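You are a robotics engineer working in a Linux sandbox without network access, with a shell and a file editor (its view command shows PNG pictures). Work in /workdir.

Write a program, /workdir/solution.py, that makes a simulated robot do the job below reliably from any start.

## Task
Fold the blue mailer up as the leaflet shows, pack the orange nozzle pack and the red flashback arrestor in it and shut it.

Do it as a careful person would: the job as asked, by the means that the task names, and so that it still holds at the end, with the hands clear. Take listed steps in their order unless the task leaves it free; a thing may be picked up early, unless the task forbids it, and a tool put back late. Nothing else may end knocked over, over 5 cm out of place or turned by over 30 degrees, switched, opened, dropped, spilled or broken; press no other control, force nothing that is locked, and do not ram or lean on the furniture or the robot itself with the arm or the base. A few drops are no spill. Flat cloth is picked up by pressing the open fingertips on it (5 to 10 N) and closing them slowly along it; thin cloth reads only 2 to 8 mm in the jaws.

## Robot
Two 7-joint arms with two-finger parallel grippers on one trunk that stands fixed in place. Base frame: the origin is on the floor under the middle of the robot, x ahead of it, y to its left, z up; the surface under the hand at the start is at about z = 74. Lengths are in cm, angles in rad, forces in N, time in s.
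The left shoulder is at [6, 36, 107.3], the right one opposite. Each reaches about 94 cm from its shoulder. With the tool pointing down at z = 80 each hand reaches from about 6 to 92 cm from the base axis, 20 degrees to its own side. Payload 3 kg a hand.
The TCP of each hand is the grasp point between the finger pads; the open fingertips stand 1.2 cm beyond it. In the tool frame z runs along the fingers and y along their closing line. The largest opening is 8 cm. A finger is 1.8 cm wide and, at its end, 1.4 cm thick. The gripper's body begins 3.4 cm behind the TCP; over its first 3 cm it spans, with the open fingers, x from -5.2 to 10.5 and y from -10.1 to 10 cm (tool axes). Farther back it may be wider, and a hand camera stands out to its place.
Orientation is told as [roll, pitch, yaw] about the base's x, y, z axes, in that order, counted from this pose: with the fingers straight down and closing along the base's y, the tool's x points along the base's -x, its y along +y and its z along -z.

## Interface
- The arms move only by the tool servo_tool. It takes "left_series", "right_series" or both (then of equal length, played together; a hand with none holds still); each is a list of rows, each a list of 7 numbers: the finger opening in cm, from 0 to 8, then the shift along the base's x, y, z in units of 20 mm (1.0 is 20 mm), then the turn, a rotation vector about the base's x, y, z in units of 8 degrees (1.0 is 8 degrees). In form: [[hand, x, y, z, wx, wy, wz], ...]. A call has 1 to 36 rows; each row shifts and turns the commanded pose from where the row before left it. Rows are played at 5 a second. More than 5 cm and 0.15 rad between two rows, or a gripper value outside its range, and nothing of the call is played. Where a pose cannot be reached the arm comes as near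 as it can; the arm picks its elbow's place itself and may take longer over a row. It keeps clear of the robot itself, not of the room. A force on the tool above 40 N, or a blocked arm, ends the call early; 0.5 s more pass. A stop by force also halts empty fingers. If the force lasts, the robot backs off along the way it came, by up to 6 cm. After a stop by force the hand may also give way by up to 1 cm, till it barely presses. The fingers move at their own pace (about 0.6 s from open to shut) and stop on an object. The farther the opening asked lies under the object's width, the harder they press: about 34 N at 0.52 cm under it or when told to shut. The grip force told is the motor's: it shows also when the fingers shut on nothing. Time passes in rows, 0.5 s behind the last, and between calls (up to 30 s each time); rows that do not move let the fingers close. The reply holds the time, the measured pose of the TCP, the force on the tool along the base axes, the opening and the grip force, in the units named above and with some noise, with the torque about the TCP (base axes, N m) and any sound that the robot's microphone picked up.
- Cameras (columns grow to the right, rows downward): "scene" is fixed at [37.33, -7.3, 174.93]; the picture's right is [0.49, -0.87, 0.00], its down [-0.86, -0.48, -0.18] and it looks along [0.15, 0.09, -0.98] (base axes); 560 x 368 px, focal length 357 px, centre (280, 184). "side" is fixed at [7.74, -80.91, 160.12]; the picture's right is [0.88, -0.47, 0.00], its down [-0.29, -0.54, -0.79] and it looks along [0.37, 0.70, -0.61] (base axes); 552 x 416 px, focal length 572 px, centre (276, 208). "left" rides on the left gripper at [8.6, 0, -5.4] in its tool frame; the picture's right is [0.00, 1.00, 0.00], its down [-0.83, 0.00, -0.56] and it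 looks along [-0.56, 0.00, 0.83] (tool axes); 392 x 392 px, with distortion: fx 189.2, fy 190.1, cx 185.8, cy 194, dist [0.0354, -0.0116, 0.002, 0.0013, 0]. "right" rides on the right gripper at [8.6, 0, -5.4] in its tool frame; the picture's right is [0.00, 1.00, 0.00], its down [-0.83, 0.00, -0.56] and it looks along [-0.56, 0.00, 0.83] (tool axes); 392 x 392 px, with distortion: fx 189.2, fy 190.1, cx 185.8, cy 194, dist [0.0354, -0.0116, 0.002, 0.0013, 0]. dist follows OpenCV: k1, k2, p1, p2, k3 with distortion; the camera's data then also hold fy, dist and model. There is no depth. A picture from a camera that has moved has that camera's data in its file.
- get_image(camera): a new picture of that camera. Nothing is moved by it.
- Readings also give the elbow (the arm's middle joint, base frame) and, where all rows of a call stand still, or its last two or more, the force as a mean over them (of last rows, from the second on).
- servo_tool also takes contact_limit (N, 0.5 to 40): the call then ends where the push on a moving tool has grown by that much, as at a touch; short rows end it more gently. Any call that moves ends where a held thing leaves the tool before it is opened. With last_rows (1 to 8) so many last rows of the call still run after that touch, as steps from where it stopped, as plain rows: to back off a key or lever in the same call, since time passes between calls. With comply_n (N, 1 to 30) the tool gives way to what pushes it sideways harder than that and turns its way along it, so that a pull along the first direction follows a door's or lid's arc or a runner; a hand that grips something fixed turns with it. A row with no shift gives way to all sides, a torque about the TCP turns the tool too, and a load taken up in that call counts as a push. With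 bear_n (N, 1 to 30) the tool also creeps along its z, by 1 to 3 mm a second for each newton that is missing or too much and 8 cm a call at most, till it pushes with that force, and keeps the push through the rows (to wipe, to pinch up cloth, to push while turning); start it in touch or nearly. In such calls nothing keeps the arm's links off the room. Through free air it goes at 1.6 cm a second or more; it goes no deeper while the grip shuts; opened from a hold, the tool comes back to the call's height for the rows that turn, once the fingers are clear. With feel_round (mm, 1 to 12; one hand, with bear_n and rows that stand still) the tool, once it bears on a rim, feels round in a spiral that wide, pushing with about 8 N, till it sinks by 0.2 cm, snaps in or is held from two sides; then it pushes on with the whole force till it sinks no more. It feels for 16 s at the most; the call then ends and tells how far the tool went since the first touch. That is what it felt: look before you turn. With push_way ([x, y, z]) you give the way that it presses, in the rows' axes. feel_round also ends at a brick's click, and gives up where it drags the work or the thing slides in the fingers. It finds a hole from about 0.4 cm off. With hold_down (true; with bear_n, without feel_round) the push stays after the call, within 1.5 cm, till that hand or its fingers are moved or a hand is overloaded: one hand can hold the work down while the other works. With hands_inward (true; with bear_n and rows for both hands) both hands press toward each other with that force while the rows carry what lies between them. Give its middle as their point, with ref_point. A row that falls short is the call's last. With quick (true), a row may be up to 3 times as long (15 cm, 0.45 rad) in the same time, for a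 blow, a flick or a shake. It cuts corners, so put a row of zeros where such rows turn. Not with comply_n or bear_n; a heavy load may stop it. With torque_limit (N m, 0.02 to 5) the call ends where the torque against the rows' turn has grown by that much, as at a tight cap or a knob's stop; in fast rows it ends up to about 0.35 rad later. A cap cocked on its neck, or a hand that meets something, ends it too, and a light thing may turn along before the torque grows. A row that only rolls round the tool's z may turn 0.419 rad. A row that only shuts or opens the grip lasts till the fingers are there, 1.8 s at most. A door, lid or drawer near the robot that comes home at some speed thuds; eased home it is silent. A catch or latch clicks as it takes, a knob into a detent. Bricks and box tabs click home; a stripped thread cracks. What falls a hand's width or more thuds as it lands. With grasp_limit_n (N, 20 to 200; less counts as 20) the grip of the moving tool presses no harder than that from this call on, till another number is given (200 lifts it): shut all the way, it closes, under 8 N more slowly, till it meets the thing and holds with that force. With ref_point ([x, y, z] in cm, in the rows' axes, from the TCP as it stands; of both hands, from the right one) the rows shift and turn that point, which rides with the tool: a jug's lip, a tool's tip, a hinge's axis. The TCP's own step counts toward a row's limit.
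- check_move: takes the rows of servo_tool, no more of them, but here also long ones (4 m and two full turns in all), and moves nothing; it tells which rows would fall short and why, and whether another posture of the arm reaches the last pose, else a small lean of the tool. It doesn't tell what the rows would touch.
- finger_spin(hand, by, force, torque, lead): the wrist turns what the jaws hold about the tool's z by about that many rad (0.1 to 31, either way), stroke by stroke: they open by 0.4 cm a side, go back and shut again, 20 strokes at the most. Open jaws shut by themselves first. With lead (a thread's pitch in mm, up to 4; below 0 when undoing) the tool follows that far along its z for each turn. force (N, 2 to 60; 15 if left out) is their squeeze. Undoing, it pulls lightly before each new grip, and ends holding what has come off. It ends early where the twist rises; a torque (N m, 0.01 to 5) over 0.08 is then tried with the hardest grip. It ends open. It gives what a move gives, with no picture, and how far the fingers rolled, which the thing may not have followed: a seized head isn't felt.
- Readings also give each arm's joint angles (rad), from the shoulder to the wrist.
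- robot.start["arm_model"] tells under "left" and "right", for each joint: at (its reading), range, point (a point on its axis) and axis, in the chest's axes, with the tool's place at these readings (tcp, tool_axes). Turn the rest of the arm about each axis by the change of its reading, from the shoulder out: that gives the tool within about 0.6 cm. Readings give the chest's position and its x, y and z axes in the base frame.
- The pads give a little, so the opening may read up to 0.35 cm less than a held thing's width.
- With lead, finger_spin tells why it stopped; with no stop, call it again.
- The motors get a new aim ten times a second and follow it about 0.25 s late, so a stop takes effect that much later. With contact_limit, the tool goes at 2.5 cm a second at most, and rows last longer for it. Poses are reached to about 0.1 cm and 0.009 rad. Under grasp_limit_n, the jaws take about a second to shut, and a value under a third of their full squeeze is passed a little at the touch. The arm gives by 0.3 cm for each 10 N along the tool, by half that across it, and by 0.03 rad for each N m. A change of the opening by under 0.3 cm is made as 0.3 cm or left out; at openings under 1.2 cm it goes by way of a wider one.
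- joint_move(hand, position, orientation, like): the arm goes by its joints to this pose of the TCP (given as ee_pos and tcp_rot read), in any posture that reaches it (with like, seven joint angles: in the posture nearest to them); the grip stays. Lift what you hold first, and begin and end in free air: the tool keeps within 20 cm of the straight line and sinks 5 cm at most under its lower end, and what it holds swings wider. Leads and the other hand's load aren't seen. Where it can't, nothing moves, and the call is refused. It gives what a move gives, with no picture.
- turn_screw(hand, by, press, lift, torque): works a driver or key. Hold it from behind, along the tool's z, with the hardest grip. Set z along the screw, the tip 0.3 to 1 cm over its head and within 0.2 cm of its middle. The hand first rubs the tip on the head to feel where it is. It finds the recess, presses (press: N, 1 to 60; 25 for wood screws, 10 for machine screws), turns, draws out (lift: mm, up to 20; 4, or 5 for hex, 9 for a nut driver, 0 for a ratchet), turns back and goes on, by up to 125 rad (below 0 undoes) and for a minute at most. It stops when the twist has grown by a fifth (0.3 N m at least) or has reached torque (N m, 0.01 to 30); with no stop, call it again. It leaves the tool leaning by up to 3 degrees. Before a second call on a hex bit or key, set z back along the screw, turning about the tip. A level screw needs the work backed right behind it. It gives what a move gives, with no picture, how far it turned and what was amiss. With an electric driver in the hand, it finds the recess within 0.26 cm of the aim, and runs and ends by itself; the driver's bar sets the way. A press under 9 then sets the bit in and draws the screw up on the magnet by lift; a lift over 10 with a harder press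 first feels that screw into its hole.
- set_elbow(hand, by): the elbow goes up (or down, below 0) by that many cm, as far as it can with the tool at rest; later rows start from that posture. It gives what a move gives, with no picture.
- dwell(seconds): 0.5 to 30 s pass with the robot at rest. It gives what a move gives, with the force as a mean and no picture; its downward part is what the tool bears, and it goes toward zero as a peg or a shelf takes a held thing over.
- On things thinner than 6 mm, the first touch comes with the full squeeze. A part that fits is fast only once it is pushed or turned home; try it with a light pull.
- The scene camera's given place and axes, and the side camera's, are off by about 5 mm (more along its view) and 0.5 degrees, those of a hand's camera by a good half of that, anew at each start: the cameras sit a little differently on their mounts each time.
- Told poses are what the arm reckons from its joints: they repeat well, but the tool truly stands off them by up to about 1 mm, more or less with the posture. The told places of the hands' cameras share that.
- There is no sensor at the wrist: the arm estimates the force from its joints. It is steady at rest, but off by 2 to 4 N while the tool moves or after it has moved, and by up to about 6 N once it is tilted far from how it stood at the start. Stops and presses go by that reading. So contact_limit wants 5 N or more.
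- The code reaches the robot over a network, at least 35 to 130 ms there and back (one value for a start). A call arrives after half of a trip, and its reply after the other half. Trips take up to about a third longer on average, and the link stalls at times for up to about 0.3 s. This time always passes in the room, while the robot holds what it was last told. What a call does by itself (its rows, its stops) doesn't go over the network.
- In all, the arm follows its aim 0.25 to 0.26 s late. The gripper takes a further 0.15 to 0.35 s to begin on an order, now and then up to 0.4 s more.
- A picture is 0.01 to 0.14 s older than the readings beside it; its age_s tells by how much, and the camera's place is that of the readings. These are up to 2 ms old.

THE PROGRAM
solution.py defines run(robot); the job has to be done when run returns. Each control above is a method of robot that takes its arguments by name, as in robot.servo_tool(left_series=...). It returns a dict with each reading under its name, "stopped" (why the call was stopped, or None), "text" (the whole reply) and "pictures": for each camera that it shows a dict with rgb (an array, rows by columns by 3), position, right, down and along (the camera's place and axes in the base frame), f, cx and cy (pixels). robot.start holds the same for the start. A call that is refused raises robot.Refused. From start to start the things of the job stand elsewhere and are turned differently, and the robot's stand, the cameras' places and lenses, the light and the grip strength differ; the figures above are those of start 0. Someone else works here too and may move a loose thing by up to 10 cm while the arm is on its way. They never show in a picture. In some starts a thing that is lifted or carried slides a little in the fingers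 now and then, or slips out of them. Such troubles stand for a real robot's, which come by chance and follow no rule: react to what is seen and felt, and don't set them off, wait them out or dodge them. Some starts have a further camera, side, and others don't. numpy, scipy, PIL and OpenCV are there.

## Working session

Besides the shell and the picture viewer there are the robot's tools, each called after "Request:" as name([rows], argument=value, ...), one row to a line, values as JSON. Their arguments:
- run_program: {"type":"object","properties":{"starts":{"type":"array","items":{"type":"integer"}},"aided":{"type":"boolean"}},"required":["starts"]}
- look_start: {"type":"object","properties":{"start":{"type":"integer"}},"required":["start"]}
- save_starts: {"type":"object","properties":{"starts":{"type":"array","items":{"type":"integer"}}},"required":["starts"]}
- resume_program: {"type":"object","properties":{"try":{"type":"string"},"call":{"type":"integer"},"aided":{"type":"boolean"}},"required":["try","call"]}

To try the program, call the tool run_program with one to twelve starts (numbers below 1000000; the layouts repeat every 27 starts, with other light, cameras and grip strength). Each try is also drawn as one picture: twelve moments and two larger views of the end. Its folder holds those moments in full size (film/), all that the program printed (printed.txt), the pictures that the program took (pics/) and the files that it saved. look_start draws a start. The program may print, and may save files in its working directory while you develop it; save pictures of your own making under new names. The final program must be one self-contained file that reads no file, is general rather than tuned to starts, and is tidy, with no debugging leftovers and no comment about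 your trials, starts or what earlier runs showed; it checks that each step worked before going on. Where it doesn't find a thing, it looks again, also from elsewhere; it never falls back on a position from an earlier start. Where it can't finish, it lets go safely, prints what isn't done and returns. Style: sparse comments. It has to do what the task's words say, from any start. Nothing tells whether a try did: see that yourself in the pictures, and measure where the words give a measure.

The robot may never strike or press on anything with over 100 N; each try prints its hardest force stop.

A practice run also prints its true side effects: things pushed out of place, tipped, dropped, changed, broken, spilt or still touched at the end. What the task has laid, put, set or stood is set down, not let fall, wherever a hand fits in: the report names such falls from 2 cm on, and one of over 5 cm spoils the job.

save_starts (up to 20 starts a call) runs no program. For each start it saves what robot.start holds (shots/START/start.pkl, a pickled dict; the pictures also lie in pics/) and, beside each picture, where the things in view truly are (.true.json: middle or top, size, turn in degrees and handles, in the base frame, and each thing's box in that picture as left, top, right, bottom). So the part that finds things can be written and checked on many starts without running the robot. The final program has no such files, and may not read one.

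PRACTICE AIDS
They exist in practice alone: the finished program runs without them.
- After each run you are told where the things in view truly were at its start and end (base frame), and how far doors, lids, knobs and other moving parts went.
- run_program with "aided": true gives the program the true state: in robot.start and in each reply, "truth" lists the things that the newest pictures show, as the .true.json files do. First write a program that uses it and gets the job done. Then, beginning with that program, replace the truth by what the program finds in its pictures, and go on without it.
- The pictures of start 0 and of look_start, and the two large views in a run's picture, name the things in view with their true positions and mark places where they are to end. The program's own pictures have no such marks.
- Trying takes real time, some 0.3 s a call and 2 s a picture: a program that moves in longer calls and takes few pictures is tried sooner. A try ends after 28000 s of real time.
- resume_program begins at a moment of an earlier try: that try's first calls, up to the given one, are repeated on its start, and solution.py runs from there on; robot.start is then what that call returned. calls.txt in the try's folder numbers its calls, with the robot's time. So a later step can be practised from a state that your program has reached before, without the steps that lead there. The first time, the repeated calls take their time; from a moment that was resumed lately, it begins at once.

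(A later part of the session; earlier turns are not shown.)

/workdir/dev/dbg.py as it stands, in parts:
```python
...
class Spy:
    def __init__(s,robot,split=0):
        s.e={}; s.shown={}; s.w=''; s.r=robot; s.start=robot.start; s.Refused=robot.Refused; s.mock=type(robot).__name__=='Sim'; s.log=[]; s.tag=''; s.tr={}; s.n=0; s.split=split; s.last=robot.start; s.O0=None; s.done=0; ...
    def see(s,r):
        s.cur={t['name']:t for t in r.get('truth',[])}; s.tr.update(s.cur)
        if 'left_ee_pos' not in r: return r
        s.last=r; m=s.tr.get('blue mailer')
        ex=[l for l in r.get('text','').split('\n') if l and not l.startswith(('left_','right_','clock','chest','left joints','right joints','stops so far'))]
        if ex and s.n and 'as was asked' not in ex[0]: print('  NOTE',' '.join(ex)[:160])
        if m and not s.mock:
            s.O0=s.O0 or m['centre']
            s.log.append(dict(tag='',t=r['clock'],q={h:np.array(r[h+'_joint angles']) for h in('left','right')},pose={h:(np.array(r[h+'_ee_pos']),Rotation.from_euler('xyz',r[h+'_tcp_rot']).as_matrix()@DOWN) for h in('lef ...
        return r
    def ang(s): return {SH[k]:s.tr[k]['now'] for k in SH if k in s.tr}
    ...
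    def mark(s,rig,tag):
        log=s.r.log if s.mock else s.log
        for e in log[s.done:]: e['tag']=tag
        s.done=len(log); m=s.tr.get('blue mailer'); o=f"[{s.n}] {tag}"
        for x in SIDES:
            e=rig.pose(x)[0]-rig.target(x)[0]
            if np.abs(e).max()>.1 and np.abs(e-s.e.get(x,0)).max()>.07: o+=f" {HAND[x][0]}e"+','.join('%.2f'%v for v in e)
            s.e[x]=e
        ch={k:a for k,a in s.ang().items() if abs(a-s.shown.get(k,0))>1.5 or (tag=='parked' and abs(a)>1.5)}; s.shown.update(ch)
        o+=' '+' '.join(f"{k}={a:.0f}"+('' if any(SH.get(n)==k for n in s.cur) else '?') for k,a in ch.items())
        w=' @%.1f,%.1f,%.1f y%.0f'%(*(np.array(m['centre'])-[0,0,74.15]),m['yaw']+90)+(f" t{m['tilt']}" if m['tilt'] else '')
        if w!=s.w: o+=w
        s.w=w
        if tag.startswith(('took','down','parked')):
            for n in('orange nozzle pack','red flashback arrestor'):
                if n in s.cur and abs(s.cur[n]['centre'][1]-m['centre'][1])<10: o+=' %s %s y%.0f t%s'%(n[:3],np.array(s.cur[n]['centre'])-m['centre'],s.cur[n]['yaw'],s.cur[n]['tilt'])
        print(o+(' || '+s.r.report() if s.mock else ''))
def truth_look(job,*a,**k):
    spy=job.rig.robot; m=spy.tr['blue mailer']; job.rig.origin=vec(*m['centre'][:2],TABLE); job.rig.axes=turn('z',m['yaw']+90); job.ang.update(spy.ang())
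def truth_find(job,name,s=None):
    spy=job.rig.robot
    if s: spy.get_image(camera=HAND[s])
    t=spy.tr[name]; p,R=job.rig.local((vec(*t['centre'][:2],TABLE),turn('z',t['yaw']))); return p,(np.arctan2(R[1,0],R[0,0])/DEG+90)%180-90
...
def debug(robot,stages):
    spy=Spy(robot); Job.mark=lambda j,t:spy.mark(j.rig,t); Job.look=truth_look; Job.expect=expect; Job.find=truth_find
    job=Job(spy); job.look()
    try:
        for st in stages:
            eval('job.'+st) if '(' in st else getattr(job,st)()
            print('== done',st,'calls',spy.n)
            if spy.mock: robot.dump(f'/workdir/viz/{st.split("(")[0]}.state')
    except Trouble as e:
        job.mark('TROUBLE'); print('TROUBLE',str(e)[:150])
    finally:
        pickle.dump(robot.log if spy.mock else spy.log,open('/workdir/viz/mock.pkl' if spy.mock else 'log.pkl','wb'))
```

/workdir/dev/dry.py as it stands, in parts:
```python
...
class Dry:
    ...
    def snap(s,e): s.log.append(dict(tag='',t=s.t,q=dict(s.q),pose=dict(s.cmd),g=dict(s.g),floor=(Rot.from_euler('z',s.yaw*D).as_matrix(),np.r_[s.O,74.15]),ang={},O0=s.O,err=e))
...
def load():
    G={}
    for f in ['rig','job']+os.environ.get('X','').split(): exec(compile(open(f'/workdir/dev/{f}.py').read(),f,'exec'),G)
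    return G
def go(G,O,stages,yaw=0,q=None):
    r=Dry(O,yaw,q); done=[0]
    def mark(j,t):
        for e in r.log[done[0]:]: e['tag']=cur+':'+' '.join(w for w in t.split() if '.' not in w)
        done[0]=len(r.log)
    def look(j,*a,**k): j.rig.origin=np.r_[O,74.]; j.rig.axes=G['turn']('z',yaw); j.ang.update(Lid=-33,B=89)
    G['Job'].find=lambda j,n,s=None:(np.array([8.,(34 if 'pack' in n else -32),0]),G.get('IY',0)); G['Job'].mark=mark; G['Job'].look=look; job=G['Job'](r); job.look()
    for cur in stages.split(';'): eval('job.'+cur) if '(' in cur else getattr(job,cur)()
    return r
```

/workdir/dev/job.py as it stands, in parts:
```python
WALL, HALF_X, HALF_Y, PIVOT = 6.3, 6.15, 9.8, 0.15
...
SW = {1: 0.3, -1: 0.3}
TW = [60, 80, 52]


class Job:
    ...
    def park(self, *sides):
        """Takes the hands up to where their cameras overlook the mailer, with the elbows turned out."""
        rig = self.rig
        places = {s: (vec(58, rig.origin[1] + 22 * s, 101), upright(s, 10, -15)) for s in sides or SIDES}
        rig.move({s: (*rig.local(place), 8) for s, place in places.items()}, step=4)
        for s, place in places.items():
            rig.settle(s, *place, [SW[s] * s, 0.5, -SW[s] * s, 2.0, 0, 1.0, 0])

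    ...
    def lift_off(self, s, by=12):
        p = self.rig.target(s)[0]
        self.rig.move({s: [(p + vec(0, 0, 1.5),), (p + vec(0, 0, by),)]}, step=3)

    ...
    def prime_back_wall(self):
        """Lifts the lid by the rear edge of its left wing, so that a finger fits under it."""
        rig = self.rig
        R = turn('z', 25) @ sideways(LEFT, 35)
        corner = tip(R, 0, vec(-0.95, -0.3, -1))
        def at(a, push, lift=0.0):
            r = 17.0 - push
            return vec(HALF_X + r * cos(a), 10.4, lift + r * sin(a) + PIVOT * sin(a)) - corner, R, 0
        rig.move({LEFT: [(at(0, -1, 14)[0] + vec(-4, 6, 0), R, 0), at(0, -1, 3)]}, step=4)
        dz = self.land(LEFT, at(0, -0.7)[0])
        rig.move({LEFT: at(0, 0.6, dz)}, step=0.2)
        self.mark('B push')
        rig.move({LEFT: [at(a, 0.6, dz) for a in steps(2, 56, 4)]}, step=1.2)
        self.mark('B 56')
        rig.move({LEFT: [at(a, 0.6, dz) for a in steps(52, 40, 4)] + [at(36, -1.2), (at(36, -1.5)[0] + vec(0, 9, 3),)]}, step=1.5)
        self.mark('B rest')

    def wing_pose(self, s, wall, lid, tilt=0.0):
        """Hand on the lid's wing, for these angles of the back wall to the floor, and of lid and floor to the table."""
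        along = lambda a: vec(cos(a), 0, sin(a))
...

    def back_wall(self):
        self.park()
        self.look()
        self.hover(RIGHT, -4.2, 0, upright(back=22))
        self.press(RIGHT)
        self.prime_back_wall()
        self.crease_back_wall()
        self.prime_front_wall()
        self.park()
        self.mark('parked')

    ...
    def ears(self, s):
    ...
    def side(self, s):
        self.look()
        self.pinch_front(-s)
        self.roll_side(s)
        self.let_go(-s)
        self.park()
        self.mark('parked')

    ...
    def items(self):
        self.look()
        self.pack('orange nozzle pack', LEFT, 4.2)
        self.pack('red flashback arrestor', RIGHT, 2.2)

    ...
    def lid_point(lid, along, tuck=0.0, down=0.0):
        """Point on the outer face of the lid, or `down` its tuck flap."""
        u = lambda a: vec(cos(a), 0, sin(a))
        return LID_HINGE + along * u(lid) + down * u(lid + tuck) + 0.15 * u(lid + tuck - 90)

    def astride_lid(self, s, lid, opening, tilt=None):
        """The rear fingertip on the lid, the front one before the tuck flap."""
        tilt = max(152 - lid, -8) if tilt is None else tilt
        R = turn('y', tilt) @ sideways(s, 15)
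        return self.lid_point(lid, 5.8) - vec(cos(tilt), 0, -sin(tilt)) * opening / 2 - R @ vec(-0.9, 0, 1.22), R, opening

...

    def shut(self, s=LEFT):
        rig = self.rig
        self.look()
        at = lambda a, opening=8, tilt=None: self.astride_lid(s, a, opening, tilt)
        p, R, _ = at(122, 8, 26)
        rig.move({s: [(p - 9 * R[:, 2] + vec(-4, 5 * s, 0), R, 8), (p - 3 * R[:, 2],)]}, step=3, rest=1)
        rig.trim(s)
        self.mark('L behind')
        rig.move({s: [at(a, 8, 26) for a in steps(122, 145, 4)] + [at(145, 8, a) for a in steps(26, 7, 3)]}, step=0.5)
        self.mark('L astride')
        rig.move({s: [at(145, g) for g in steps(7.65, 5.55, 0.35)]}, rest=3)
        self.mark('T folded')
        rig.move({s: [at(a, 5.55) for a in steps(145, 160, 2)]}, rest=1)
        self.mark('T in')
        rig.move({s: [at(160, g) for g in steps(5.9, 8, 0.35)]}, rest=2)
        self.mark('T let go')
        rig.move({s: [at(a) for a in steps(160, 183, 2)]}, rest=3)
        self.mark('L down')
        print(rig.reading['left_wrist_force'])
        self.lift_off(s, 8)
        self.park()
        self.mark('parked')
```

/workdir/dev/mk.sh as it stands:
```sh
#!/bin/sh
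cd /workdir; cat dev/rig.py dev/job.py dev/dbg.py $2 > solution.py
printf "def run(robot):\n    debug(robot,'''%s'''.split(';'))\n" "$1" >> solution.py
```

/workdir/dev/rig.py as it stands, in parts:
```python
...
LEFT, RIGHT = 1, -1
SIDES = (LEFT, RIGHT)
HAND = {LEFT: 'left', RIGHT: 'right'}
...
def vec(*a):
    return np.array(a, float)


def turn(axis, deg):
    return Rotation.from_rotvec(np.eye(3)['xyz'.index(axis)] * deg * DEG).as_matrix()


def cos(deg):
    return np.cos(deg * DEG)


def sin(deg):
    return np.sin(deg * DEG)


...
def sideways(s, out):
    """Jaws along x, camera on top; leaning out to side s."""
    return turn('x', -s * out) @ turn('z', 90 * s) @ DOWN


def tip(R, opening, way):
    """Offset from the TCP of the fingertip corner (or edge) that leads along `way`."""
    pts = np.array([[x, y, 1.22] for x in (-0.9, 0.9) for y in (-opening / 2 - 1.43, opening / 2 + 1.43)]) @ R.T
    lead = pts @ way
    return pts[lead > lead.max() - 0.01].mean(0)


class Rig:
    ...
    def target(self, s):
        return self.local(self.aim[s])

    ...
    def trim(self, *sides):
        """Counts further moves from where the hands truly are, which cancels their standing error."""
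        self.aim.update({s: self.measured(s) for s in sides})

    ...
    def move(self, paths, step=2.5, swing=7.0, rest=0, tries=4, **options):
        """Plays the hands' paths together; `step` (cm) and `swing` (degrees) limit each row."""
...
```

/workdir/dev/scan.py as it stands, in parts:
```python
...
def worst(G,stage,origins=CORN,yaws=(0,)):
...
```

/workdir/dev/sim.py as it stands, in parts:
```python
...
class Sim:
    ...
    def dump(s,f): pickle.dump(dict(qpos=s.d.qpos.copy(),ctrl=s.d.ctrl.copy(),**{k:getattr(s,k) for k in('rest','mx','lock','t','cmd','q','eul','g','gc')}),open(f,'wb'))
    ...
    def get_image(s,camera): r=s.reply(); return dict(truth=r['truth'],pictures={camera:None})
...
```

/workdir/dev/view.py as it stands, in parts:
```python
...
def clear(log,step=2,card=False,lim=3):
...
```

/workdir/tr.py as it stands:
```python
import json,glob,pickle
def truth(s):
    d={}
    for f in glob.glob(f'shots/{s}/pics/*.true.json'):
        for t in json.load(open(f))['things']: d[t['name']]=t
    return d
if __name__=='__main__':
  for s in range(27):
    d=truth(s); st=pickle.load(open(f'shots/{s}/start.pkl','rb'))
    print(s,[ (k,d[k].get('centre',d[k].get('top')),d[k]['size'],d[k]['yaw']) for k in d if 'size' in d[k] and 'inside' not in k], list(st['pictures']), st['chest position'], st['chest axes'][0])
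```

```bash
cd /workdir; python3 - <<'E'
s=open('dev/job.py').read()
s=s.replace('''    def shut(self, s=LEFT):
        rig = self.rig
        self.look()
''','''    def back_up(self, s):
        """Sets a fingertip behind the back wall, so that the mailer cannot slide away."""
        rig = self.rig
        R = turn('z', -s * BK[0]) @ sideways(s, BK[1])
        p = vec(HALF_X + 0.2, BK[2] * s, 4.8) - tip(R, 0, vec(-1, 0, 0))
        rig.move({s: [(p + vec(1.5, 12 * s, 10), R, 0), (p + vec(1.5, 4 * s, 1),), (p + vec(1, 0, 0),)]}, step=3, rest=1)
        rig.trim(s)
        rig.move({s: (p,)}, step=0.3)
        self.mark('backed')

    def shut(self, s=LEFT):
        rig = self.rig
        self.look()
        self.back_up(-s)
''')
s=s.replace("return self.lid_point(lid, 5.8) - vec(cos(tilt), 0, -sin(tilt)) * opening / 2 - R","return self.lid_point(lid, 5.8) + vec(0, -BK[3] * s, 0) - vec(cos(tilt), 0, -sin(tilt)) * opening / 2 - R")
s=s.replace("TW = [60, 80, 52]","TW = [60, 80, 52]\nBK = [30, 65, 6, 4]")
s=s.replace('''        print(rig.reading['left_wrist_force'])
        self.lift_off(s, 8)
''','''        print(rig.reading['left_wrist_force'])
        self.lift_off(s, 8)
        p = rig.target(-s)[0]
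        rig.move({-s: [(p + vec(1.5, 0, 0),), (p + vec(1.5, -8 * s, 4),)]})
''')
open('dev/job.py','w').write(s)
E
cat > /tmp/s1.py <<'E'
import sys; sys.path.insert(0,'/workdir/dev')
import dry,scan,view
G=dry.load(); G['print']=lambda *a:0
for bk in [(30,65,6,4),(30,50,6,4),(20,65,6.5,4),(35,75,6,4),(30,65,6,2)]:
  for st in ('shut(1)','shut(-1)'):
    G['BK'][:]=bk; print(bk,st,scan.fmt(scan.worst(G,st)))
    for O in ((48,3),(58,8)):
        r=dry.go(G,O,'park;'+st)
        for e in r.log: e['ang']=dict(B=90,F=90,Lid=40 if 'backed' in e['tag'] or 'behind' in e['tag'] else 70,T=100,**{c+k:90 for c in 'lr' for k in('O','T','I','Fe','Be')}); e['tag']=''
        view.clear(r.log[15:],3)
E
time python3 /tmp/s1.py
```

```text
(30, 65, 6, 4) shut(1) l 0.03 j7 (47.5, -2) parked | r 0.34 j4 (58.5, 13) parked
  clr  l.body|r.cam=0.8
  clr  l.body|r.cam=0.8
(30, 65, 6, 4) shut(-1) l 0.50 j4 (47.5, -2) backed | r 0.00 j7 (58.5, -2) L down
  clr  l.cam|r.body=0.8
  clr  l.cam|r.body=0.8
(30, 50, 6, 4) shut(1) l 0.03 j7 (47.5, -2) parked | r 0.51 j2 (58.5, 13) parked
  clr  l.body|r.cam=-1.6
  clr  l.body|r.cam=-1.7 l.cam|r.l5w=-0.8
(30, 50, 6, 4) shut(-1) l 0.50 j4 (47.5, -2) backed | r 0.00 j7 (58.5, -2) L down
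  clr  l.cam|r.body=-1.6
  clr  l.cam|r.body=-1.7 l.l5f|r.cam=2.4
(20, 65, 6.5, 4) shut(1) l 0.03 j7 (47.5, -2) parked | r 0.51 j2 (58.5, 13) parked
  clr  l.body|r.cam=1.8
  clr  l.body|r.cam=1.9
(20, 65, 6.5, 4) shut(-1) l 0.50 j4 (47.5, -2) backed | r 0.00 j7 (58.5, -2) L down
  clr  l.cam|r.body=1.8
  clr  l.cam|r.body=1.9
(35, 75, 6, 4) shut(1) l 0.03 j7 (47.5, -2) parked | r -31.63 j4 (58.5, 13) parked
  clr  r.blk|table=0.4 l.body|r.cam=2.0
  clr  r.blk|table=0.4 l.body|r.cam=2.1
(35, 75, 6, 4) shut(-1) l 0.24 j4 (58.5, -2) parked | r 0.00 j7 (58.5, -2) L down
  clr  l.blk|table=0.4 l.cam|r.body=2.0
  clr  l.blk|table=0.4 l.cam|r.body=2.1
(30, 65, 6, 2) shut(1) l 0.07 j7 (47.5, -2) parked | r 0.34 j4 (58.5, 13) parked
  clr  l.body|r.cam=2.8
  clr  l.body|r.cam=2.8
(30, 65, 6, 2) shut(-1) l 0.50 j4 (47.5, -2) backed | r 0.00 j7 (47.5, -2) L down
  clr  l.cam|r.body=2.8
  clr  l.cam|r.body=2.8
real	0m10.492s
user	0m10.446s
sys	0m0.112s
```

```bash
cd /workdir; sed -i 's/^BK = .*/BK = [30, 65, 6, 3]/' dev/job.py; IN=1 dev/mm 0 'park;lower_lid;shut' B=90,F=90,Lid=2,T=62,lW=103,rW=103,lO=90,lT=90,lI=90,lFe=90,lBe=90,rO=90,rT=90,rI=90,rFe=90,rBe=90 | tail -10;  sh dev/mk.sh 'shut'
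```

```text
[19] T folded le-0.15,0.11,0.18 re0.14,0.03,0.01 B=88 Lid=58 T=109 @47.5,8.1,0.0 y0 || l.tip+|T=5 l.tip-|Lid=7 r.tip-|B=4
[20] T in le-0.19,-0.08,0.12 Lid=72 @47.5,7.9,0.0 y0 || l.tip+|T=5 l.tip-|Lid=6 r.tip-|B=3
[21] T let go B=91 Lid=68 T=100 @47.6,7.9,0.0 y-0 || l.tip+|T=4 l.tip-|Lid=1.8 r.tip-|B=2.8
[22] L down Lid=90 T=89 || l.tip-|Lid=4
[np.float64(-0.4552201712730266), np.float64(0.06397838390518018), np.float64(2.3735839327327994)]
[27] parked F=87 B=92 Lid=90 T=89 lFe=90 lBe=90 lO=90 lT=90 lI=90 lW=97 rFe=90 rBe=90 rO=90 rT=90 rI=90 rW=97 ora [0.37 3.82 1.1 ] y-0 t0 red [ 0.38 -3.65  1.1 ] y-0 t0 || 
== done shut calls 27
  clr L astride l.body|r.cam=1.8
  clr T folded l.body|r.cam=2.0
  clr T in l.body|r.cam=2.1
```

Request:
resume_program(try="049_start0", call=201, aided=true)

```text
start 0: the program ran to its end; ended at 575 s after 13 calls; force stops 0; side effects: none; picture: runs/050_start0/film.png
truly, at the start (base frame, cm): blue mailer middle [47.5, 8.0, 74.1], turned -90.0 degrees; orange nozzle pack middle [52.2, 41.3, 74.9], turned 89.0 degrees; blue mailer inside top [47.9, 8.0, 74.3], turned -90.0 degrees; red flashback arrestor middle [57.6, -24.7, 75.0], turned -64.0 degrees; blue mailer left inner wall middle [47.5, 27.9, 74.1], turned to 0.0 degrees (shut 90.0, open 0.0); blue mailer left wall top middle [47.5, 24.5, 74.1], turned to 0.0 degrees (shut 90.0, open 0.0); blue mailer right wall top middle [47.5, -8.5, 74.1], turned to 0.0 degrees (shut 90.0, open 0.0); blue mailer right outer wall middle [47.5, -5.0, 74.1], turned to 0.0 degrees (shut 90.0, open 0.0); blue mailer right inner wall middle [47.5, -11.9, 74.1], turned to 0.0 degrees (shut 90.0, open 0.0); blue mailer left outer wall middle [47.5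, 21.0, 74.1], turned to 0.0 degrees (shut 90.0, open 0.0); blue mailer left front ear middle [38.3, 20.3, 74.1], turned to -0.0 degrees (shut 90.0, open 0.0); blue mailer right back ear middle [56.7, -4.2, 74.1], turned to 0.0 degrees (shut 90.0, open 0.0); blue mailer right front ear middle [38.3, -4.2, 74.1], turned to -0.0 degrees (shut 90.0, open 0.0); blue mailer left back ear middle [56.7, 20.3, 74.1], turned to 0.0 degrees (shut 90.0, open 0.0); blue mailer back wall middle [56.8, 8.0, 74.1], turned to -0.0 degrees (shut 90.0, open 0.0); blue mailer front wall middle [38.2, 8.0, 74.1], turned to 0.0 degrees (shut 90.0, open 0.0)
truly, at the end (base frame, cm): blue mailer middle [47.8, 8.7, 74.1], turned -93.0 degrees; blue mailer inside top [48.2, 8.6, 74.3], turned -93.0 degrees; red flashback arrestor middle [54.2, -7.1, 75.0], turned -14.0 degrees; blue mailer left wall top middle [48.4, 18.2, 80.5], turned to 88.8 degrees (shut 90.0, open 0.0); blue mailer right wall top middle [47.3, -0.9, 80.5], turned to 89.2 degrees (shut 90.0, open 0.0); blue mailer left outer wall middle [48.4, 18.5, 77.3], turned to 89.6 degrees (shut 90.0, open 0.0); blue mailer left lid wing middle [48.3, 16.8, 78.0], turned to 103.1 degrees (shut 90.0, open 0.0); blue mailer left inner wall middle [48.4, 17.8, 77.4], turned to 90.6 degrees (shut 90.0, open 0.0); blue mailer right outer wall middle [47.2, -1.2, 77.3], turned to 89.6 degrees (shut 90.0, open 0.0); blue mailer right lid wing middle [47.4, 0.5, 78.0], turned to 103.0 degrees (shut 90.0, open 0.0); blue mailer right inner wall middle [47.3, -0.5, 77.4], turned to 90.2 degrees (shut 90.0, open 0.0); blue mailer left front ear middle [45.0, 18.4, 77.2], turned to 89.5 degrees (shut 90.0, open 0.0); blue mailer right front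 ear middle [43.8, -0.6, 77.2], turned to 89.5 degrees (shut 90.0, open 0.0); blue mailer lid middle [47.9, 8.7, 80.3], turned to 90.6 degrees (shut 90.0, open 0.0); blue mailer back wall middle [53.9, 8.3, 77.3], turned to 91.0 degrees (shut 90.0, open 0.0); blue mailer tuck flap middle [42.0, 9.0, 77.3], turned to 89.0 degrees (shut 90.0, open 0.0)
truly, parts that move: blue mailer left inner wall turns from 90 (shut) to 0 (open) degrees: 0 at the start, 0 to 90.6 on the way, 90.6 at the end; blue mailer left wall top turns from 90 (shut) to 0 (open) degrees: 0 at the start, 0 to 88.9 on the way, 88.8 at the end; blue mailer right wall top turns from 90 (shut) to 0 (open) degrees: 0 at the start, 0 to 89.3 on the way, 89.2 at the end; blue mailer right outer wall turns from 90 (shut) to 0 (open) degrees: 0 at the start, 0 to 89.6 on the way, 89.6 at the end; blue mailer right inner wall turns from 90 (shut) to 0 (open) degrees: 0 at the start, 0 to 90.2 on the way, 90.2 at the end; blue mailer left outer wall turns from 90 (shut) to 0 (open) degrees: 0 at the start, 0 to 89.6 on the way, 89.6 at the end; blue mailer left front ear turns from 90 (shut) to 0 (open) degrees: -0 at the start, -0 to 89.5 on the way, 89.5 at the end; blue mailer right back ear turns from 90 (shut) to 0 (open) degrees: 0 at the start, 0 to 0 on the way, 0 at the end
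[2] backed F=90 B=91 Lid=38 T=60 lFe=90? lO=90? lT=89 lI=90 lW=103 rFe=90 rO=90 rT=89 rI=90 rW=103 @47.6,8.7,-0.1 y-3
[3] L behind 
[4] L astride Lid=58 T=69 @47.8,8.6,-0.1 y-3
[5] T folded le-0.04,0.01,0.11 Lid=55 T=113 @47.9,8.6,0.0 y-3
[6] T in Lid=69 @47.9,8.6,-0.1 y-3
[7] T let go T=103 @47.8,8.7,-0.1 y-3
[8] L down Lid=91 T=89
[-2.5, 1.5, 4.8]
[13] parked F=89? B=91 Lid=91 T=89? lFe=90 lO=90 lT=89 lI=91 lW=103 rFe=90 rO=90 rT=89 rI=90 rW=103 ora [0.2 3.9 1.1] y-3 t0
== done shut calls 13
```

```bash
cd /workdir; cat > /tmp/s1.py <<'E'
import sys; sys.path.insert(0,'/workdir/dev')
import dry,scan,view
G=dry.load(); G['print']=lambda *a:0
for st in 'back_wall;front_wall;ears(1);ears(-1);side(1);side(-1);flaps;lower_lid;shut'.split(';'):
    print(st,scan.fmt(scan.worst(G,st)))
E
time python3 /tmp/s1.py; sh dev/mk.sh 'back_wall;front_wall;ears(1);ears(-1);side(1);side(-1);items;flaps;lower_lid;shut'; python3 tr.py | cut -c1-330 | sed 's/blue mailer//; s/orange nozzle //; s/red flashback //' | sed -E "s/\[[0-9.]+, [0-9.]+, [0-9.]+\], (-?[0-9.]+)\)/\1)/g" | cut -c1-200
```

```text
back_wall l 0.40 j4 (47.5, 13) F tilt | r 0.00 j7 (47.5, -2) F held
front_wall l 0.45 j4 (47.5, 13) parked | r 0.00 j5 (47.5, 13) F under
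ears(1) l 0.26 j4 (47.5, -2) E behind | r 0.44 j4 (47.5, -2) E behind
ears(-1) l 0.43 j4 (47.5, 13) E behind | r 0.26 j4 (47.5, -2) E behind
side(1) l 0.42 j4 (47.5, -2) S tipped | r 0.32 j4 (47.5, -2) pinched
side(-1) l 0.24 j4 (47.5, 13) pinched | r 0.42 j4 (47.5, -2) S tipped
flaps l 0.30 j7 (47.5, -2) L over | r 0.18 j7 (47.5, 13) L over
lower_lid l 0.50 j4 (47.5, -2) L behind | r 0.81 j4 (47.5, -2) L behind
shut l 0.05 j7 (47.5, -2) parked | r 0.34 j4 (58.5, 13) parked
0 [('', [47.5, 8.0, 74.1], -90.0), ('pack', [52.2, 41.3, 74.9], 89.0), ('arrestor', [57.6, -24.7, 75.0], -64.0)] ['scene', 'right', 'left', 'side'] [-0.0, -0.01, 107.3] [1.0, 0.0004, 0.0]
1 [('', [52.5, 3.0, 74.1], -90.0), ('pack', [58.3, 38.3, 74.9], 61.0), ('arrestor', [61.6, -29.1, 75.0], 119.0)] ['scene', 'right', 'left', 'side'] [0.01, 0.01, 107.3] [1.0, 0.0004, 0.0]
2 [('', [52.5, -2.0, 74.1], -90.0), ('pack', [61.8, 35.2, 74.9], -107.0), ('arrestor', [59.8, -30.4, 75.0], -170.0)] ['scene', 'right', 'left', 'side'] [0.0, 0.01, 107.3] [1.0, 0.0, 0.0]
3 [('', [47.5, 8.0, 74.1], -90.0), ('pack', [55.3, 45.9, 74.9], 146.0), ('arrestor', [54.7, -21.5, 75.0], -62.0)] ['scene', 'right', 'left', 'side'] [0.0, -0.01, 107.3] [1.0, 0.0004, 0.0]
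4 [('', [52.5, 8.0, 74.1], -90.0), ('pack', [59.8, 42.3, 74.9], 6.0), ('arrestor', [60.8, -25.4, 75.0], 156.0)] ['scene', 'right', 'left', 'side'] [-0.0, -0.01, 107.32] [1.0, 0.0, 0.0]
5 [('', [52.5, 3.0, 74.1], -90.0), ('pack', [58.6, 35.6, 74.9], -95.0), ('arrestor', [62.5, -33.0, 75.0], 137.0)] ['scene', 'right', 'left', 'side'] [-0.03, 0.02, 107.29] [1.0, 0.0004, 0.0]
6 [('', [57.5, 3.0, 74.1], -90.0), ('pack', [66.1, 37.2, 74.9], -114.0), ('arrestor', [68.0, -31.0, 75.0], 50.0)] ['scene', 'right', 'left', 'side'] [0.01, -0.0, 107.3] [1.0, 0.0, 0.0]
7 [('', [57.5, 8.0, 74.1], -90.0), ('pack', [63.2, 45.4, 74.9], -151.0), ('arrestor', [65.4, -21.4, 75.0], 17.0)] ['scene', 'right', 'left', 'side'] [-0.01, 0.01, 107.31] [1.0, 0.0004, 0.0]
8 [('', [57.5, 8.0, 74.1], -90.0), ('pack', [63.2, 42.5, 74.9], 72.0), ('arrestor', [63.7, -29.0, 75.0], -111.0)] ['scene', 'right', 'left', 'side'] [0.01, -0.02, 107.3] [1.0, 0.0004, 0.0]
9 [('', [52.5, -2.0, 74.1], -90.0), ('pack', [57.5, 35.9, 74.9], 31.0), ('arrestor', [61.8, -31.5, 75.0], -169.0)] ['scene', 'right', 'left', 'side'] [-0.01, 0.0, 107.31] [1.0, 0.0004, 0.0]
10 [('', [52.5, -2.0, 74.1], -90.0), ('pack', [61.9, 35.4, 74.9], 32.0), ('arrestor', [58.1, -40.1, 75.0], -107.0)] ['scene', 'right', 'left', 'side'] [-0.01, -0.01, 107.31] [1.0, 0.0004, 0.0]
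11 [('', [52.5, 8.0, 74.1], -90.0), ('pack', [59.2, 41.4, 74.9], 6.0), ('arrestor', [62.7, -22.8, 75.0], -110.0)] ['scene', 'right', 'left', 'side'] [-0.0, -0.01, 107.31] [1.0, 0.0, 0.0]
12 [('', [53.3, 8.1, 74.1], -90.0), ('pack', [60.6, 40.2, 74.9], 165.0), ('arrestor', [63.0, -29.8, 75.0], -168.0)] ['scene', 'right', 'left', 'side'] [-0.02, -0.0, 107.3] [1.0, 0.0004, 0.0]
13 [('', [52.5, 8.0, 74.1], -90.0), ('pack', [58.2, 45.4, 74.9], -33.0), ('arrestor', [62.9, -29.1, 75.0], -24.0)] ['scene', 'right', 'left', 'side'] [0.0, 0.0, 107.3] [1.0, 0.0004, 0.0]
14 [('', [57.5, 8.0, 74.1], -90.0), ('pack', [67.6, 44.5, 74.9], 163.0), ('arrestor', [66.4, -24.9, 75.0], -104.0)] ['scene', 'right', 'left', 'side'] [-0.01, -0.01, 107.29] [1.0, 0.0004, 0.0]
15 [('', [52.5, 3.0, 74.1], -90.0), ('pack', [62.2, 40.4, 74.9], -94.0), ('arrestor', [63.3, -30.4, 75.0], 146.0)] ['scene', 'right', 'left', 'side'] [0.0, 0.01, 107.31] [1.0, 0.0004, 0.0]
16 [('', [47.5, 8.0, 74.1], -90.0), ('pack', [54.0, 41.2, 74.9], -80.0), ('arrestor', [55.1, -21.2, 75.0], 40.0)] ['scene', 'right', 'left', 'side'] [0.0, -0.01, 107.32] [1.0, 0.0, 0.0]
17 [('', [52.5, -2.0, 74.1], -90.0), ('pack', [56.9, 33.8, 74.9], 147.0), ('arrestor', [60.2, -34.4, 75.0], 78.0)] ['scene', 'right', 'left', 'side'] [-0.0, -0.01, 107.3] [1.0, 0.0004, 0.0]
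18 [('', [52.5, 3.0, 74.1], -90.0), ('pack', [58.1, 36.4, 74.9], -8.0), ('arrestor', [63.4, -32.6, 75.0], -84.0)] ['scene', 'right', 'left', 'side'] [-0.02, -0.01, 107.31] [1.0, 0.0, 0.0]
19 [('', [48.4, -4.2, 74.1], -90.0), ('pack', [55.2, 39.2, 74.9], -119.0), ('arrestor', [55.1, -27.3, 75.0], -128.0)] ['scene', 'right', 'left', 'side'] [0.0, 0.01, 107.31] [1.0, 0.0004, 0.0]
20 [('', [57.5, 8.0, 74.1], -90.0), ('pack', [64.6, 45.7, 74.9], 86.0), ('arrestor', [67.4, -21.1, 75.0], 42.0)] ['scene', 'right', 'left', 'side'] [0.01, -0.0, 107.31] [1.0, 0.0004, 0.0]
21 [('', [52.5, -2.0, 74.1], -90.0), ('pack', [62.0, 35.9, 74.9], -88.0), ('arrestor', [62.1, -32.7, 75.0], -21.0)] ['scene', 'right', 'left', 'side'] [-0.0, -0.01, 107.3] [1.0, 0.0004, 0.0]
22 [('', [57.7, 0.0, 74.1], -89.0), ('pack', [64.1, 37.2, 74.9], 180.0), ('arrestor', [64.1, -31.4, 75.0], 71.0)] ['scene', 'right', 'left', 'side'] [-0.0, 0.0, 107.3] [1.0, 0.0004, 0.0]
23 [('', [52.5, -2.0, 74.1], -90.0), ('pack', [61.8, 31.5, 74.9], 51.0), ('arrestor', [60.3, -34.2, 75.0], -148.0)] ['scene', 'right', 'left', 'side'] [-0.0, -0.0, 107.29] [1.0, 0.0004, 0.0]
24 [('', [57.5, 13.0, 74.1], -90.0), ('pack', [66.2, 44.3, 74.9], 162.0), ('arrestor', [66.0, -15.8, 75.0], -77.0)] ['scene', 'right', 'left', 'side'] [-0.0, -0.01, 107.28] [1.0, 0.0004, 0.0]
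25 [('', [52.5, 8.0, 74.1], -90.0), ('pack', [63.4, 44.5, 74.9], 55.0), ('arrestor', [61.0, -26.5, 75.0], 43.0)] ['scene', 'right', 'left', 'side'] [-0.01, -0.03, 107.3] [1.0, 0.0, 0.0]
26 [('', [52.5, -2.0, 74.1], -90.0), ('pack', [61.6, 33.5, 74.9], -31.0), ('arrestor', [62.3, -34.1, 75.0], -14.0)] ['scene', 'right', 'left', 'side'] [-0.02, 0.0, 107.29] [1.0, 0.0, 0.0]
real	0m6.989s
user	0m6.919s
sys	0m0.142s
```

```bash
cd /workdir; python3 - <<'E'
import cv2,numpy as np,glob
ims=[]
for s in range(27):
    f=sorted(glob.glob(f'shots/{s}/pics/*right.png'))[0]; im=cv2.resize(cv2.imread(f),(220,220),interpolation=cv2.INTER_AREA); cv2.putText(im,str(s),(4,14),0,.5,(0,255,255),1); ims.append(im)
cv2.imwrite('viz/a.png',np.vstack([np.hstack(ims[i:i+9]) for i in (0,9,18)]))
E
```

```text
(no output)
```

View /workdir/viz/a.png

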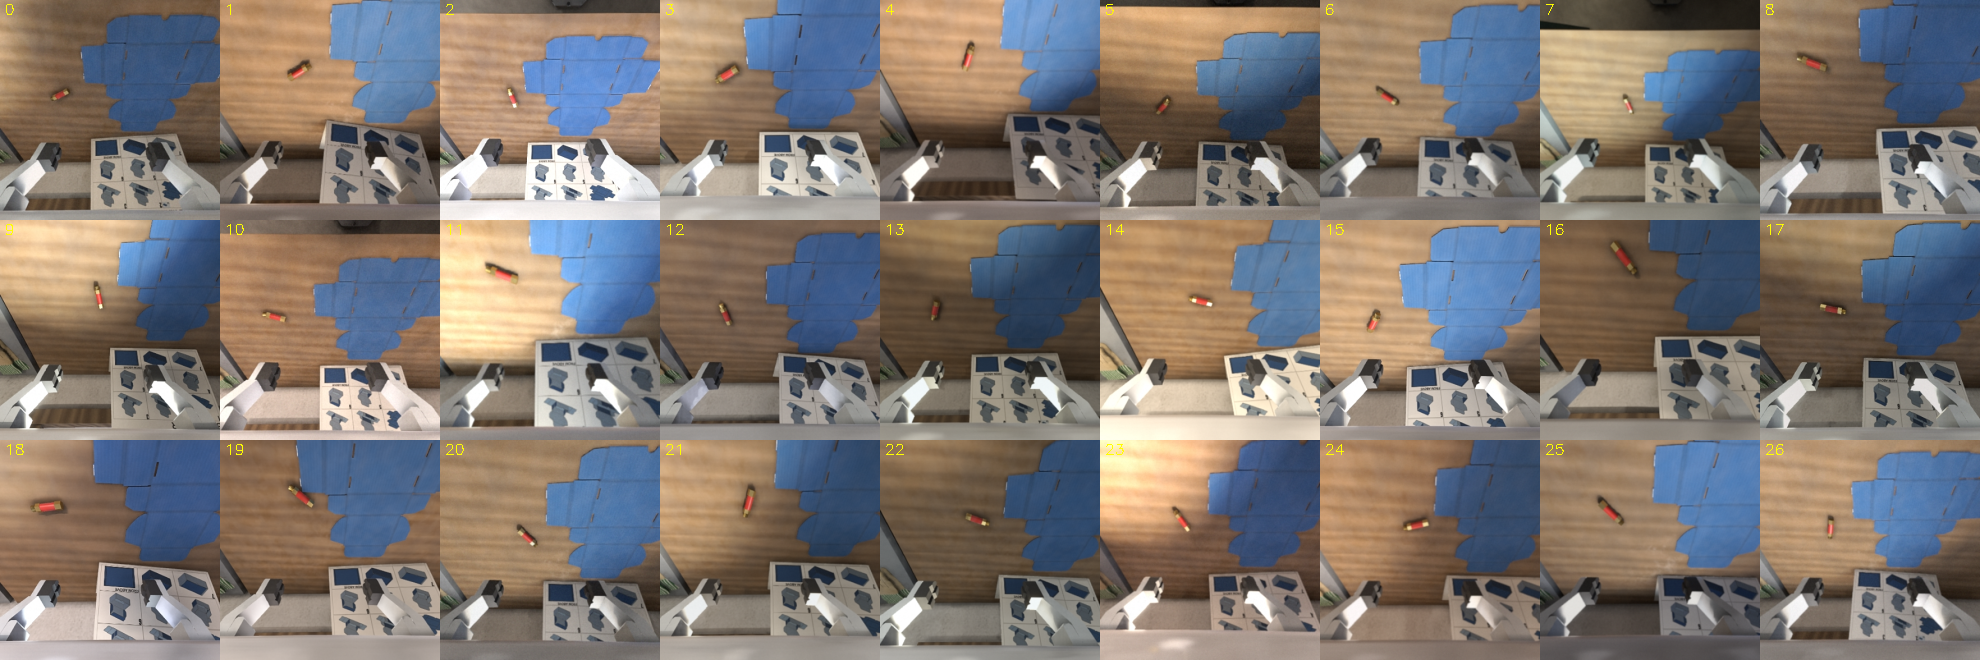

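Request:
save_starts(starts=[39,46,49,27,28,29,30,31,32,33,34,35])

```text
shots/39: start.pkl, pics/000_scene.true.json, pics/000_right.true.json, pics/000_left.true.json, pics/000_side.true.json
shots/46: start.pkl, pics/000_scene.true.json, pics/000_right.true.json, pics/000_left.true.json, pics/000_side.true.json
shots/49: start.pkl, pics/000_scene.true.json, pics/000_right.true.json, pics/000_left.true.json, pics/000_side.true.json
shots/27: start.pkl, pics/000_scene.true.json, pics/000_right.true.json, pics/000_left.true.json, pics/000_side.true.json
shots/28: start.pkl, pics/000_scene.true.json, pics/000_right.true.json, pics/000_left.true.json, pics/000_side.true.json
shots/29: start.pkl, pics/000_scene.true.json, pics/000_right.true.json, pics/000_left.true.json, pics/000_side.true.json
shots/30: start.pkl, pics/000_scene.true.json, pics/000_right.true.json, pics/000_left.true.json, pics/000_side.true.json
shots/31: start.pkl, pics/000_scene.true.json, pics/000_right.true.json, pics/000_left.true.json, pics/000_side.true.json
shots/32: start.pkl, pics/000_scene.true.json, pics/000_right.true.json, pics/000_left.true.json, pics/000_side.true.json
shots/33: start.pkl, pics/000_scene.true.json, pics/000_right.true.json, pics/000_left.true.json, pics/000_side.true.json
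shots/34: start.pkl, pics/000_scene.true.json, pics/000_right.true.json, pics/000_left.true.json, pics/000_side.true.json
shots/35: start.pkl, pics/000_scene.true.json, pics/000_right.true.json, pics/000_left.true.json, pics/000_side.true.json
```

```bash
cd /workdir; python3 - <<'E'
from tr import truth
import pickle
for s in [39,12,46,19,49,22,27,28,29,30,31,32,33,34,35]:
    d=truth(s); st=pickle.load(open(f'shots/{s}/start.pkl','rb'))
    print(s,[(d[k]['centre'][:2],d[k]['yaw']) for k in('blue mailer','orange nozzle pack','red flashback arrestor') if k in d],list(st['pictures']),st['left_ee_pos'],st['right_ee_pos'])
print({k:(v if k!='rgb' else v.shape) for k,v in st['pictures']['left'].items()})
print({k:(v if k!='rgb' else v.shape) for k,v in st['pictures']['scene'].items()})
E
```

```text
39 [([53.3, 8.1], -90.0), ([60.6, 40.2], 165.0), ([63.0, -29.8], -168.0)] ['scene', 'right', 'left', 'side'] [52.29, 25.61, 101.75] [56.13, -12.95, 101.9]
12 [([53.3, 8.1], -90.0), ([60.6, 40.2], 165.0), ([63.0, -29.8], -168.0)] ['scene', 'right', 'left', 'side'] [44.75, 29.66, 98.93] [54.28, -15.77, 104.52]
46 [([48.4, -4.2], -90.0), ([55.2, 39.2], -119.0), ([55.1, -27.3], -128.0)] ['scene', 'right', 'left', 'side'] [61.79, 31.75, 100.74] [57.17, -23.77, 100.45]
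19 [([48.4, -4.2], -90.0), ([55.2, 39.2], -119.0), ([55.1, -27.3], -128.0)] ['scene', 'right', 'left', 'side'] [52.43, 16.63, 101.78] [58.95, -20.84, 104.07]
49 [([57.7, -0.1], -89.0), ([64.1, 37.2], 180.0), ([64.1, -31.5], 71.0)] ['scene', 'right', 'left', 'side'] [54.18, 26.2, 102.06] [62.89, -21.39, 106.49]
22 [([57.7, 0.0], -89.0), ([64.1, 37.2], 180.0), ([64.1, -31.4], 71.0)] ['scene', 'right', 'left', 'side'] [50.28, 17.88, 104.87] [60.74, -29.78, 103.61]
27 [([47.5, 8.0], -90.0), ([52.2, 41.3], 89.0), ([57.6, -24.7], -64.0)] ['scene', 'right', 'left', 'side'] [50.95, 30.03, 100.76] [55.01, -16.74, 98.6]
28 [([52.5, 3.0], -90.0), ([58.3, 38.3], 61.0), ([61.6, -29.2], 119.0)] ['scene', 'right', 'left', 'side'] [48.74, 26.03, 102.66] [50.46, -21.68, 102.73]
29 [([52.5, -2.0], -90.0), ([61.8, 35.2], -107.0), ([59.9, -30.4], -170.0)] ['scene', 'right', 'left', 'side'] [50.1, 19.9, 99.58] [59.18, -24.82, 107.78]
30 [([47.5, 8.0], -90.0), ([55.3, 45.9], 146.0), ([54.7, -21.5], -62.0)] ['scene', 'right', 'left', 'side'] [55.11, 33.51, 107.67] [51.14, -11.25, 105.46]
31 [([52.5, 8.0], -90.0), ([59.8, 42.3], 6.0), ([60.8, -25.4], 156.0)] ['scene', 'right', 'left', 'side'] [55.94, 30.94, 106.25] [51.22, -13.9, 98.35]
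32 [([52.5, 3.0], -90.0), ([58.6, 35.6], -95.0), ([62.5, -33.0], 137.0)] ['scene', 'right', 'left', 'side'] [61.76, 23.82, 105.07] [54.61, -16.85, 105.28]
33 [([57.5, 3.0], -90.0), ([66.1, 37.2], -114.0), ([68.0, -31.0], 50.0)] ['scene', 'right', 'left', 'side'] [48.68, 27.83, 100.05] [52.33, -16.96, 100.22]
34 [([57.5, 8.0], -90.0), ([63.2, 45.4], -151.0), ([65.4, -21.5], 17.0)] ['scene', 'right', 'left', 'side'] [53.28, 40.92, 103.91] [66.06, -13.86, 102.89]
35 [([57.5, 8.0], -90.0), ([63.2, 42.5], 72.0), ([63.7, -29.0], -111.0)] ['scene', 'right', 'left', 'side'] [55.27, 35.97, 106.81] [64.71, -25.36, 106.34]
{'position': array([ 46.72,  35.9 , 112.28]), 'right': array([-9.e-04,  1.e+00, -9.e-04]), 'down': array([0.8281, 0.0012, 0.5605]), 'along': array([ 5.605e-01, -2.000e-04, -8.281e-01]), 'f': 189.2, 'cx': 185.8, 'cy': 194.0, 'fy': 190.1, 'dist': array([ 0.0354, -0.0116,  0.002 ,  0.0013,  0.    ]), 'model': 'radial', 'age_s': 0.02, 'rgb': (392, 392, 3)}
{'position': array([ 47.52,  -0.45, 179.23]), 'right': array([ 0.5744, -0.8186,  0.    ]), 'down': array([-0.8061, -0.5656, -0.1743]), 'along': array([ 0.1426,  0.1001, -0.9847]), 'f': 289.3, 'cx': 280.0, 'cy': 184.0, 'age_s': 0.049, 'rgb': (368, 560, 3)}
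```

```bash
cd /workdir; python3 - <<'E'
s=open('dev/dbg.py').read()
s=s.replace("import pickle\n","import pickle,builtins\nLOOKS=[]\ndef note(*a):\n    if MOCK[0]: print(*a)\n    else:\n        with open('marks.txt','a') as f: print(*a,file=f)\nMOCK=[0]\n")
s=s.replace("print('  NOTE'","note('  NOTE'").replace("        print(o+(' || '","        note(o+(' || '").replace("print('== done'","note('== done'")
s=s.replace("s.log=[]; s.tag=''","MOCK[0]=s.mock; s.log=[]; s.tag=''")
s=s.replace("""def truth_look(job,*a,**k):
    spy=job.rig.robot;""","""def snap(job,tag,cams=('left','right','scene')):
    spy=job.rig.robot
    if spy.mock: return
    pics={}; seen={}
    for c in cams: pics[c]=spy.get_image(camera=c)['pictures'][c]; seen.update(spy.cur)
    LOOKS.append(dict(tag=tag,pics=pics,seen=seen,truth=dict(spy.tr),reading={k:v for k,v in spy.last.items() if k not in('pictures','truth')}))
def truth_look(job,tag=''):
    spy=job.rig.robot
    if tag!='no': snap(job,tag or job.stage)
   """)
s=s.replace("job=Job(spy); job.look()","job=Job(spy); job.look('no'); Job.snap=snap").replace("        for st in stages:\n","        for st in stages:\n            job.stage=st\n")
s=s.replace("if s: spy.get_image(camera=HAND[s])","if s: snap(job,name,(HAND[s],))")
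s=s.replace("    finally:\n","    finally:\n        if not spy.mock: snap(job,'end'); pickle.dump(LOOKS,open('looks.pkl','wb')); print(job.stage,' '.join('%s=%.0f'%x for x in spy.ang().items()))\n")
open('dev/dbg.py','w').write(s)
s=open('dev/job.py').read()
s=s.replace("""    def back_wall(self):
        self.park()
""","""    def calibrate(self):
        rig = self.rig
        self.park()
        self.look('cal0')
        rig.move({s: (vec(6, 24 * s, 27), sideways(-s, -5), 8) for s in SIDES}, step=4, rest=1)
        self.look('cal1')
        self.park()

    def back_wall(self):
""")
s=s.replace("""        self.mark('B rest')
""","""        self.mark('B rest')
        self.park(LEFT)
        self.snap('primed')
""")
open('dev/job.py','w').write(s)
s=open('dev/dry.py').read()
s=s.replace("G['Job'].mark=mark;","G['Job'].snap=lambda *a:0; G['Job'].mark=mark;")
open('dev/dry.py','w').write(s)
E
sed -n '/^def snap/,/^def truth_find/p' dev/dbg.py; python3 - <<'E'
import sys; sys.path.insert(0,'/workdir/dev')
import dry,scan,view
G=dry.load(); G['print']=lambda *a:0
for st in 'calibrate;back_wall'.split(';'):
    print(st,scan.fmt(scan.worst(G,st)))
    for O in scan.CORN: view.clear(dry.go(G,O,'park;'+st).log)
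E
sh dev/mk.sh 'calibrate;back_wall;front_wall;ears(1);ears(-1);side(1);side(-1);items;flaps;lower_lid;shut'
```

```text
def snap(job,tag,cams=('left','right','scene')):
    spy=job.rig.robot
    if spy.mock: return
    pics={}; seen={}
    for c in cams: pics[c]=spy.get_image(camera=c)['pictures'][c]; seen.update(spy.cur)
    LOOKS.append(dict(tag=tag,pics=pics,seen=seen,truth=dict(spy.tr),reading={k:v for k,v in spy.last.items() if k not in('pictures','truth')}))
def truth_look(job,tag=''):
    spy=job.rig.robot
    if tag!='no': snap(job,tag or job.stage)
    m=spy.tr['blue mailer']; job.rig.origin=vec(*m['centre'][:2],TABLE); job.rig.axes=turn('z',m['yaw']+90); job.ang.update(spy.ang())
def truth_find(job,name,s=None):
calibrate 
back_wall l 0.40 j4 (47.5, 13) F tilt | r 0.00 j7 (47.5, -2) F held
```

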